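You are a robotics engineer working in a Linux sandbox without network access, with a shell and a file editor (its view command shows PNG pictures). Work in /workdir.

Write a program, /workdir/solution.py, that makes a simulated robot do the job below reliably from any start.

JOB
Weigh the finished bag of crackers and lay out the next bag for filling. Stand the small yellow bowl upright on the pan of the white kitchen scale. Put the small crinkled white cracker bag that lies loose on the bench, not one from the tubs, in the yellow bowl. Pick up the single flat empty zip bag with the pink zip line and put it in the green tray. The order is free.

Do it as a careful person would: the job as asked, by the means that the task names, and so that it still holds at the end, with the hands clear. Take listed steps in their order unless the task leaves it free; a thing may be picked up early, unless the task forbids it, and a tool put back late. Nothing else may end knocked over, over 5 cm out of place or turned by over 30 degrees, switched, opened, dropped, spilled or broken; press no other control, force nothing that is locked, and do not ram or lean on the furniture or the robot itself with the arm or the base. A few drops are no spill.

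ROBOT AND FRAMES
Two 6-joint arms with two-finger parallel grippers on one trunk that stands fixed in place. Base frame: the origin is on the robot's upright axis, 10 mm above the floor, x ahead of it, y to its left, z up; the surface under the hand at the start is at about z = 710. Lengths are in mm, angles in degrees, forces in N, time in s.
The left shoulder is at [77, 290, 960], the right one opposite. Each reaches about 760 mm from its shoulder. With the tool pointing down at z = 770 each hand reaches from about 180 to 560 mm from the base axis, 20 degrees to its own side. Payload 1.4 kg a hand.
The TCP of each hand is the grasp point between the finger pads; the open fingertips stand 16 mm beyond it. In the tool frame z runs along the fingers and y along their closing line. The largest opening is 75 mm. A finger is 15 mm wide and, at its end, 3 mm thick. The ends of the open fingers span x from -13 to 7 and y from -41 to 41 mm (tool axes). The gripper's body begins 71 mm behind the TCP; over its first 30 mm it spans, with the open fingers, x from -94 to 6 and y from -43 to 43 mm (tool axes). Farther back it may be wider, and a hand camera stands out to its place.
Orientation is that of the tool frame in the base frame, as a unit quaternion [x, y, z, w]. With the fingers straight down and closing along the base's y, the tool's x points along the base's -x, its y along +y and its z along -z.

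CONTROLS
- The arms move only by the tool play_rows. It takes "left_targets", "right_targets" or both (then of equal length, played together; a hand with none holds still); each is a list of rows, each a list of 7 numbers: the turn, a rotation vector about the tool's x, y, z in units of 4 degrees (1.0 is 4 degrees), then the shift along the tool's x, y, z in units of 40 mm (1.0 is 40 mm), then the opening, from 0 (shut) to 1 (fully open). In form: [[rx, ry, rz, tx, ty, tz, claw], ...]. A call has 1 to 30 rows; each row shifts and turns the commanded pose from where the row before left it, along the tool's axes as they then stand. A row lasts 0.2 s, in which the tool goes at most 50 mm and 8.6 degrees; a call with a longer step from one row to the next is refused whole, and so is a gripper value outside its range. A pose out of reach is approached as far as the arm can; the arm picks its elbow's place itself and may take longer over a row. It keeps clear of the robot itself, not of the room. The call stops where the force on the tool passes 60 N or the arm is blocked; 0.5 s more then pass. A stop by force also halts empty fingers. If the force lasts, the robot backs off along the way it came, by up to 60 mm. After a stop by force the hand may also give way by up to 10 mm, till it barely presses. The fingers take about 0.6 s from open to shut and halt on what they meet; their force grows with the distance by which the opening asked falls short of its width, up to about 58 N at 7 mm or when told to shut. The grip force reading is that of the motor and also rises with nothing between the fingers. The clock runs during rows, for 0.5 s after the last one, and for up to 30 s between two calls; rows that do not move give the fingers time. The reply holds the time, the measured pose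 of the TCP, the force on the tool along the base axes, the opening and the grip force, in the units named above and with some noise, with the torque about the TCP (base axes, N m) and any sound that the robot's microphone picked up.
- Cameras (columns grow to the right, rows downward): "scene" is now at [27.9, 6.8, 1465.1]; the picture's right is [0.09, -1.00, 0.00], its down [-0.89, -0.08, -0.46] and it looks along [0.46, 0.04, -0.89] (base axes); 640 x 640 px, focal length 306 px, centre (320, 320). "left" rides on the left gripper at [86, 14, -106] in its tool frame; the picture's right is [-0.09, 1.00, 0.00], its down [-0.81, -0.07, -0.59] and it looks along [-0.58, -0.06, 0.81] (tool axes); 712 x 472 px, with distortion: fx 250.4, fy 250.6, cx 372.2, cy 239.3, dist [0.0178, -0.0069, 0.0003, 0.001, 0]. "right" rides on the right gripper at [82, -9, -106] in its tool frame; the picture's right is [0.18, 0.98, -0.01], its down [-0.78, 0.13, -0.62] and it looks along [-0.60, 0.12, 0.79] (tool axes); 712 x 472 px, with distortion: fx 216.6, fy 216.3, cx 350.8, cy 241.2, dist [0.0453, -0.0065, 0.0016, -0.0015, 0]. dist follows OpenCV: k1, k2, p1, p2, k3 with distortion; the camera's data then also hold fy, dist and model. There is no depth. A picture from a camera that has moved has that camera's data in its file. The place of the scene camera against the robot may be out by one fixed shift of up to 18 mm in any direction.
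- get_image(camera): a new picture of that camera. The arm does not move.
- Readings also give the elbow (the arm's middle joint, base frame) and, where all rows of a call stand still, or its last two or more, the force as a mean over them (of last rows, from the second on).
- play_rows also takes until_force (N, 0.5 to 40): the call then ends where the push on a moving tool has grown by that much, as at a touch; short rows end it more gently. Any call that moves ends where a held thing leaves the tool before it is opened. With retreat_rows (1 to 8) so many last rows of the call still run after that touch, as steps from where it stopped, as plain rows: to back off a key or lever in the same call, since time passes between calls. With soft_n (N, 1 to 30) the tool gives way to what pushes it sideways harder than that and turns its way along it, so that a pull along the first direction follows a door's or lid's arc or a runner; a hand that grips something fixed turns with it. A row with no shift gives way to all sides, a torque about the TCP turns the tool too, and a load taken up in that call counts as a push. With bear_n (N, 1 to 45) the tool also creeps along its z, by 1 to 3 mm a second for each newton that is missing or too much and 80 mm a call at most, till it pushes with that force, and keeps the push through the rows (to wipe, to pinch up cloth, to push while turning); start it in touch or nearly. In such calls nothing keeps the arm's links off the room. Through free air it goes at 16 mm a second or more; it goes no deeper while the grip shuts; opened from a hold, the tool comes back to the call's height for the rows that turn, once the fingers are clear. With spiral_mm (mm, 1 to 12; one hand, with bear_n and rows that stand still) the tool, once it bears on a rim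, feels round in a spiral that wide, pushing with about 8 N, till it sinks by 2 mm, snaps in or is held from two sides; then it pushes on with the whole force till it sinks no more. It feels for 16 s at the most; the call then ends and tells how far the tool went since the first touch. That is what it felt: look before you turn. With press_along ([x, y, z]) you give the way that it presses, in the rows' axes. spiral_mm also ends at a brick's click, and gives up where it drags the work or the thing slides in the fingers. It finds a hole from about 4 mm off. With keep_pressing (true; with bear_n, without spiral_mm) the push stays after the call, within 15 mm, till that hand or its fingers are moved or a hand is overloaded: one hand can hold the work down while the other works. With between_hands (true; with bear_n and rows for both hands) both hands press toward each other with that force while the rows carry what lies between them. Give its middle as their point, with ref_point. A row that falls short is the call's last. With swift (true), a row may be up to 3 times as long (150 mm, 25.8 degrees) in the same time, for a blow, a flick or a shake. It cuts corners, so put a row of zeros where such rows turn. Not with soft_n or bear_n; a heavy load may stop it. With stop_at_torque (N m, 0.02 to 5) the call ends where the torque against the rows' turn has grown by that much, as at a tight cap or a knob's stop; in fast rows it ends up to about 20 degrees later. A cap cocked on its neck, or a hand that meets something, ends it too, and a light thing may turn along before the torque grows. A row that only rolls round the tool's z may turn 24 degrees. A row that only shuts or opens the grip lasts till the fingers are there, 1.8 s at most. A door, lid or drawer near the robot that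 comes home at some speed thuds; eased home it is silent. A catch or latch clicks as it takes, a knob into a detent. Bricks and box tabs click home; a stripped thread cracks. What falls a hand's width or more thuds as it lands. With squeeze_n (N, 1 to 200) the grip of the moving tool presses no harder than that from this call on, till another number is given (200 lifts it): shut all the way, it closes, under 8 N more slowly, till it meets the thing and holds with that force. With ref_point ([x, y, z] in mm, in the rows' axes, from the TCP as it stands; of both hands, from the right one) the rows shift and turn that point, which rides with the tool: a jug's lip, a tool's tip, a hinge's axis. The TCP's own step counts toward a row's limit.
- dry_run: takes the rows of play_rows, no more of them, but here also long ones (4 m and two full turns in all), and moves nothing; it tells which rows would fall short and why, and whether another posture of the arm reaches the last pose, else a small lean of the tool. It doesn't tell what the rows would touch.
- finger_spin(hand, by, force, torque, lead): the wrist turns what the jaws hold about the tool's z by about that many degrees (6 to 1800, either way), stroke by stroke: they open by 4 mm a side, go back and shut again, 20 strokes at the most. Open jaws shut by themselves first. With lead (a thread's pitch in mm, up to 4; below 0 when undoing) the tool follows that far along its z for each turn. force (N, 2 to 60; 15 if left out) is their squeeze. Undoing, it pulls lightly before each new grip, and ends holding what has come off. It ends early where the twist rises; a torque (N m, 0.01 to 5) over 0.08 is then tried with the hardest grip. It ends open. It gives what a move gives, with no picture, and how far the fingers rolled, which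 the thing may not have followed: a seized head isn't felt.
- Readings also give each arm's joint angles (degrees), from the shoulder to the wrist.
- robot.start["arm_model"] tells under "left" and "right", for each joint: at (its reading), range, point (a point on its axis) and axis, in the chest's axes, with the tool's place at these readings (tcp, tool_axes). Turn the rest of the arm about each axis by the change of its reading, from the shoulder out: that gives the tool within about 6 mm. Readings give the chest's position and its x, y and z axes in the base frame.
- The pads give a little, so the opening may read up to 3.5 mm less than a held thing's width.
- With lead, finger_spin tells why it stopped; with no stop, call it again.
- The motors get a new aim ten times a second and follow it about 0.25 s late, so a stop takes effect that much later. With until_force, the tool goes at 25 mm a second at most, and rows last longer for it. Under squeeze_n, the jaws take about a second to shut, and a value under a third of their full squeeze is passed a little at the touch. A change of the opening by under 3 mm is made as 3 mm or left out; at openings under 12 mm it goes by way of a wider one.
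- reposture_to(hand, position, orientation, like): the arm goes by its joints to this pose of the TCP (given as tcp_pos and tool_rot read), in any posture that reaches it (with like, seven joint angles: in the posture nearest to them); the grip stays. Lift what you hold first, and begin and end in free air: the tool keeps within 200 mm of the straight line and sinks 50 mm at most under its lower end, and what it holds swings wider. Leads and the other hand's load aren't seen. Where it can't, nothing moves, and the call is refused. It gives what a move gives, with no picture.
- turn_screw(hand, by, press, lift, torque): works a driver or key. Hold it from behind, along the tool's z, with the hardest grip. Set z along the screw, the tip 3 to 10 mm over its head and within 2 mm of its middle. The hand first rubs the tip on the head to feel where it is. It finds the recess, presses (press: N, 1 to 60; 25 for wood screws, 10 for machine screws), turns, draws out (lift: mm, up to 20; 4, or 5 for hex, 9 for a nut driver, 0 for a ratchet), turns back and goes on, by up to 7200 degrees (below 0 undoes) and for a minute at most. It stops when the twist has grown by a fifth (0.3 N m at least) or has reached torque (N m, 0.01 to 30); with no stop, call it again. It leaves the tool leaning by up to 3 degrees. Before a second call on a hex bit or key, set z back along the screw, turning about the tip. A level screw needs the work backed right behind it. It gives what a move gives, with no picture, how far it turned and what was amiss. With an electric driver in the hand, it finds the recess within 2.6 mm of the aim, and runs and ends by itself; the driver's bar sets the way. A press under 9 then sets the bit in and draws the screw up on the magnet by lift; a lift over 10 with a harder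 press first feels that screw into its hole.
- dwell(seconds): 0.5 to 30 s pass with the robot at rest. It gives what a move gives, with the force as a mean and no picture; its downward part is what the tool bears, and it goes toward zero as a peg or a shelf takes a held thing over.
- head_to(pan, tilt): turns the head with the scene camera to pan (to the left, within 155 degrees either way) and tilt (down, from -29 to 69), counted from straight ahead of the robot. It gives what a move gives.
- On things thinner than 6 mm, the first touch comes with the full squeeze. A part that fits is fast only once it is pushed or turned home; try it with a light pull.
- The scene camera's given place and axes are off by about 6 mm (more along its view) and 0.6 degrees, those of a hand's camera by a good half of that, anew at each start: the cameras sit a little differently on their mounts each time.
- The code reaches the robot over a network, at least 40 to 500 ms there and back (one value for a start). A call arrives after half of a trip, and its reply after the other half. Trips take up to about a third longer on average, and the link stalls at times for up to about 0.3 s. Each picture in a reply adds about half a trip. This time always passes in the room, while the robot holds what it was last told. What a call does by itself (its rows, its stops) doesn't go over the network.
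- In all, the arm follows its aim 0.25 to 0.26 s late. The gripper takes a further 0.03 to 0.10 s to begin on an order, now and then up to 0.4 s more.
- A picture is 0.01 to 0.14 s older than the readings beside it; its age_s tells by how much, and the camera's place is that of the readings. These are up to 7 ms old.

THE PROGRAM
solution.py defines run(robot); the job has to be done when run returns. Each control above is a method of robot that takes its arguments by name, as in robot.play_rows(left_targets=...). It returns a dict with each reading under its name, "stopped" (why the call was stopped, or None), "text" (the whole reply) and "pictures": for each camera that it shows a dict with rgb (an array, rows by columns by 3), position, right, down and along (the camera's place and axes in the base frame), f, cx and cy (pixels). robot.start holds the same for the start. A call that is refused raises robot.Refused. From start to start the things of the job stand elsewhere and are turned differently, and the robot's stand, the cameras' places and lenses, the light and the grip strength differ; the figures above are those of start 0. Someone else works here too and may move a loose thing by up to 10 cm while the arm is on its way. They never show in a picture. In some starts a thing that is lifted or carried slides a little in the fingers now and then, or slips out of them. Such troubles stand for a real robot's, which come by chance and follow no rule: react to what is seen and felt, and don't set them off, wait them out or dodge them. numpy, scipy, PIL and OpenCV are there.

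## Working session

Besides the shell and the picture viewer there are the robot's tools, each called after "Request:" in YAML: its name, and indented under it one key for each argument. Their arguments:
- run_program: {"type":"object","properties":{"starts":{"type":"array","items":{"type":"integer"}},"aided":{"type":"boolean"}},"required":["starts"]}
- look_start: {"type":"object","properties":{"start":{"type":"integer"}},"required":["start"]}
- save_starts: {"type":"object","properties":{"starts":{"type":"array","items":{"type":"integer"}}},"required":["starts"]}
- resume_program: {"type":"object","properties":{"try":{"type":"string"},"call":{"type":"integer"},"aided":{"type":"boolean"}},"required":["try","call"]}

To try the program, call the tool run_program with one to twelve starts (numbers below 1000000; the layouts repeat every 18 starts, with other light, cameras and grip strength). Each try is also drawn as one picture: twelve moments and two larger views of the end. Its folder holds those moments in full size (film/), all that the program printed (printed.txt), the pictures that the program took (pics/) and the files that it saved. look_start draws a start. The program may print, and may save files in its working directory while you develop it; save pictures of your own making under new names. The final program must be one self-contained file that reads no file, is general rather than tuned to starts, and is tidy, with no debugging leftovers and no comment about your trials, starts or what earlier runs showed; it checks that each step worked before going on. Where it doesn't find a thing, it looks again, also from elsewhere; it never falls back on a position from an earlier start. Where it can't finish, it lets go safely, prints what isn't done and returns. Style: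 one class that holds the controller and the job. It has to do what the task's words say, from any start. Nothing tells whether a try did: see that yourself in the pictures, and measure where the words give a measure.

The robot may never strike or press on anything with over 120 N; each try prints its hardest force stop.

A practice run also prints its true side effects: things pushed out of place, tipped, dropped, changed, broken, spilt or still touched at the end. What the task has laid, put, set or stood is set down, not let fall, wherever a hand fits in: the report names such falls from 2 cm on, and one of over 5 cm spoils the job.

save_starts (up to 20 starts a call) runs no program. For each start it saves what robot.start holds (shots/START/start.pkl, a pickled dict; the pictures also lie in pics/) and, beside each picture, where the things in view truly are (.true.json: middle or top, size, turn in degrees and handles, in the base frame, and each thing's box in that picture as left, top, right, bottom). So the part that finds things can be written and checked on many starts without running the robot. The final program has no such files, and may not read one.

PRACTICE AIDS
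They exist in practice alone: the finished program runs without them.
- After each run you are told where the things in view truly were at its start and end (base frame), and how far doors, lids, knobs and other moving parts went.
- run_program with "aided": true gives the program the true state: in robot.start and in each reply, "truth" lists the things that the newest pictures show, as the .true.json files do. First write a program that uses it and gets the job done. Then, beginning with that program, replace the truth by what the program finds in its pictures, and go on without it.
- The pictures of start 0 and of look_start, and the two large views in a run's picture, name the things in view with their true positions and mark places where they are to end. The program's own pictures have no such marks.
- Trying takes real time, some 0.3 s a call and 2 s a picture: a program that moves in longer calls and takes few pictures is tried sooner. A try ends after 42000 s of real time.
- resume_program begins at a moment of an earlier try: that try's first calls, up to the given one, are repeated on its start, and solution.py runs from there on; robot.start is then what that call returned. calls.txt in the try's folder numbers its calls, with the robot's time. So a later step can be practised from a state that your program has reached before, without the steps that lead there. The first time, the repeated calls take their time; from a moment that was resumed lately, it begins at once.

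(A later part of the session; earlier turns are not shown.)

View /workdir/tmp/ends.png

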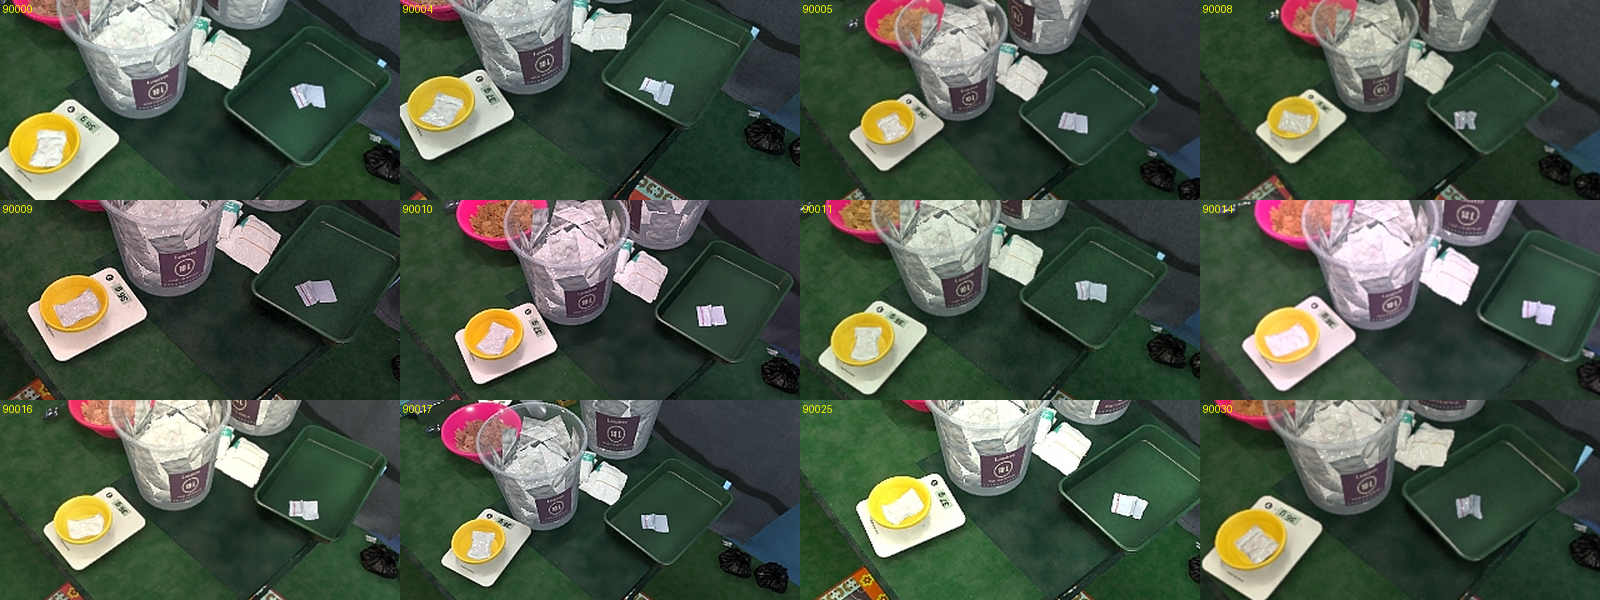

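View /workdir/tmp/vz.png

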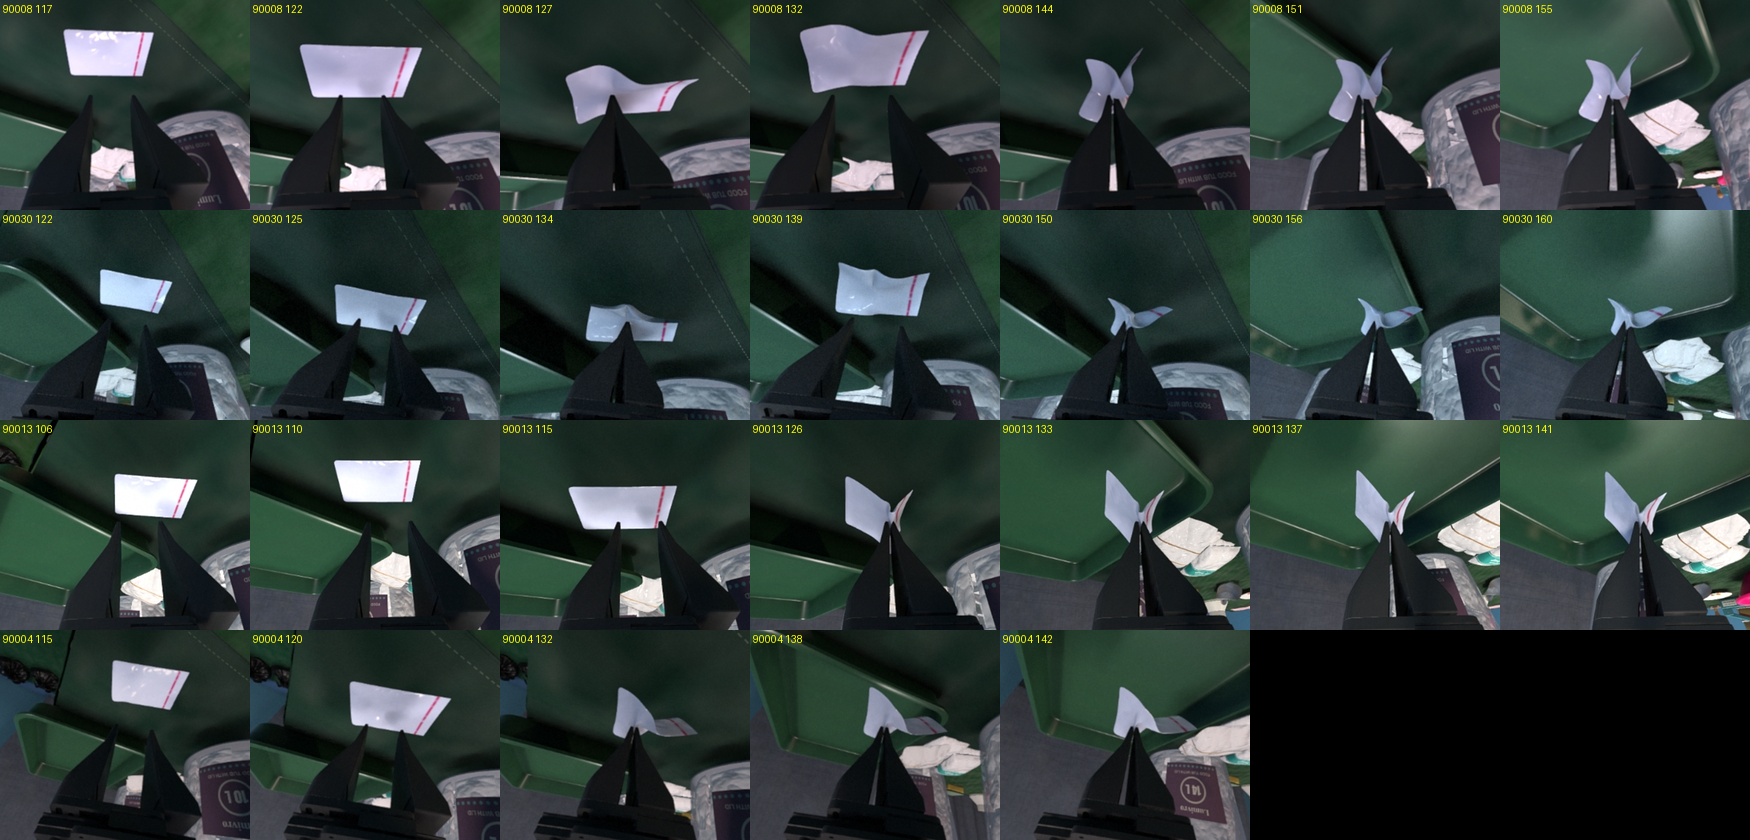

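```bash
cd /workdir && md5sum solution.py runs/058_start90030/solution.py runs/057_start90003/solution.py && python3 tmp/static.py && grep -nE "open\(|pickle|imwrite|truth|DEV|\.json|import |print\(" solution.py
```

```text
e52af3d946ac2bdc022a91922d2ce822  solution.py
e52af3d946ac2bdc022a91922d2ce822  runs/058_start90030/solution.py
e52af3d946ac2bdc022a91922d2ce822  runs/057_start90003/solution.py
lines 1230 long []
classes ['Job'] funcs ['run']
unused methods []
unused attrs set()
undefined self set()
unused globals set()
[]
7:from itertools import product
8:from types import SimpleNamespace
10:import cv2
11:import numpy as np
12:from scipy.ndimage import map_coordinates
13:from scipy.spatial.transform import Rotation
1162:            print(f"Stopped a step: {trouble}")
1226:                print(f"Not done: the {name} is not seen at the {goal}.")
```

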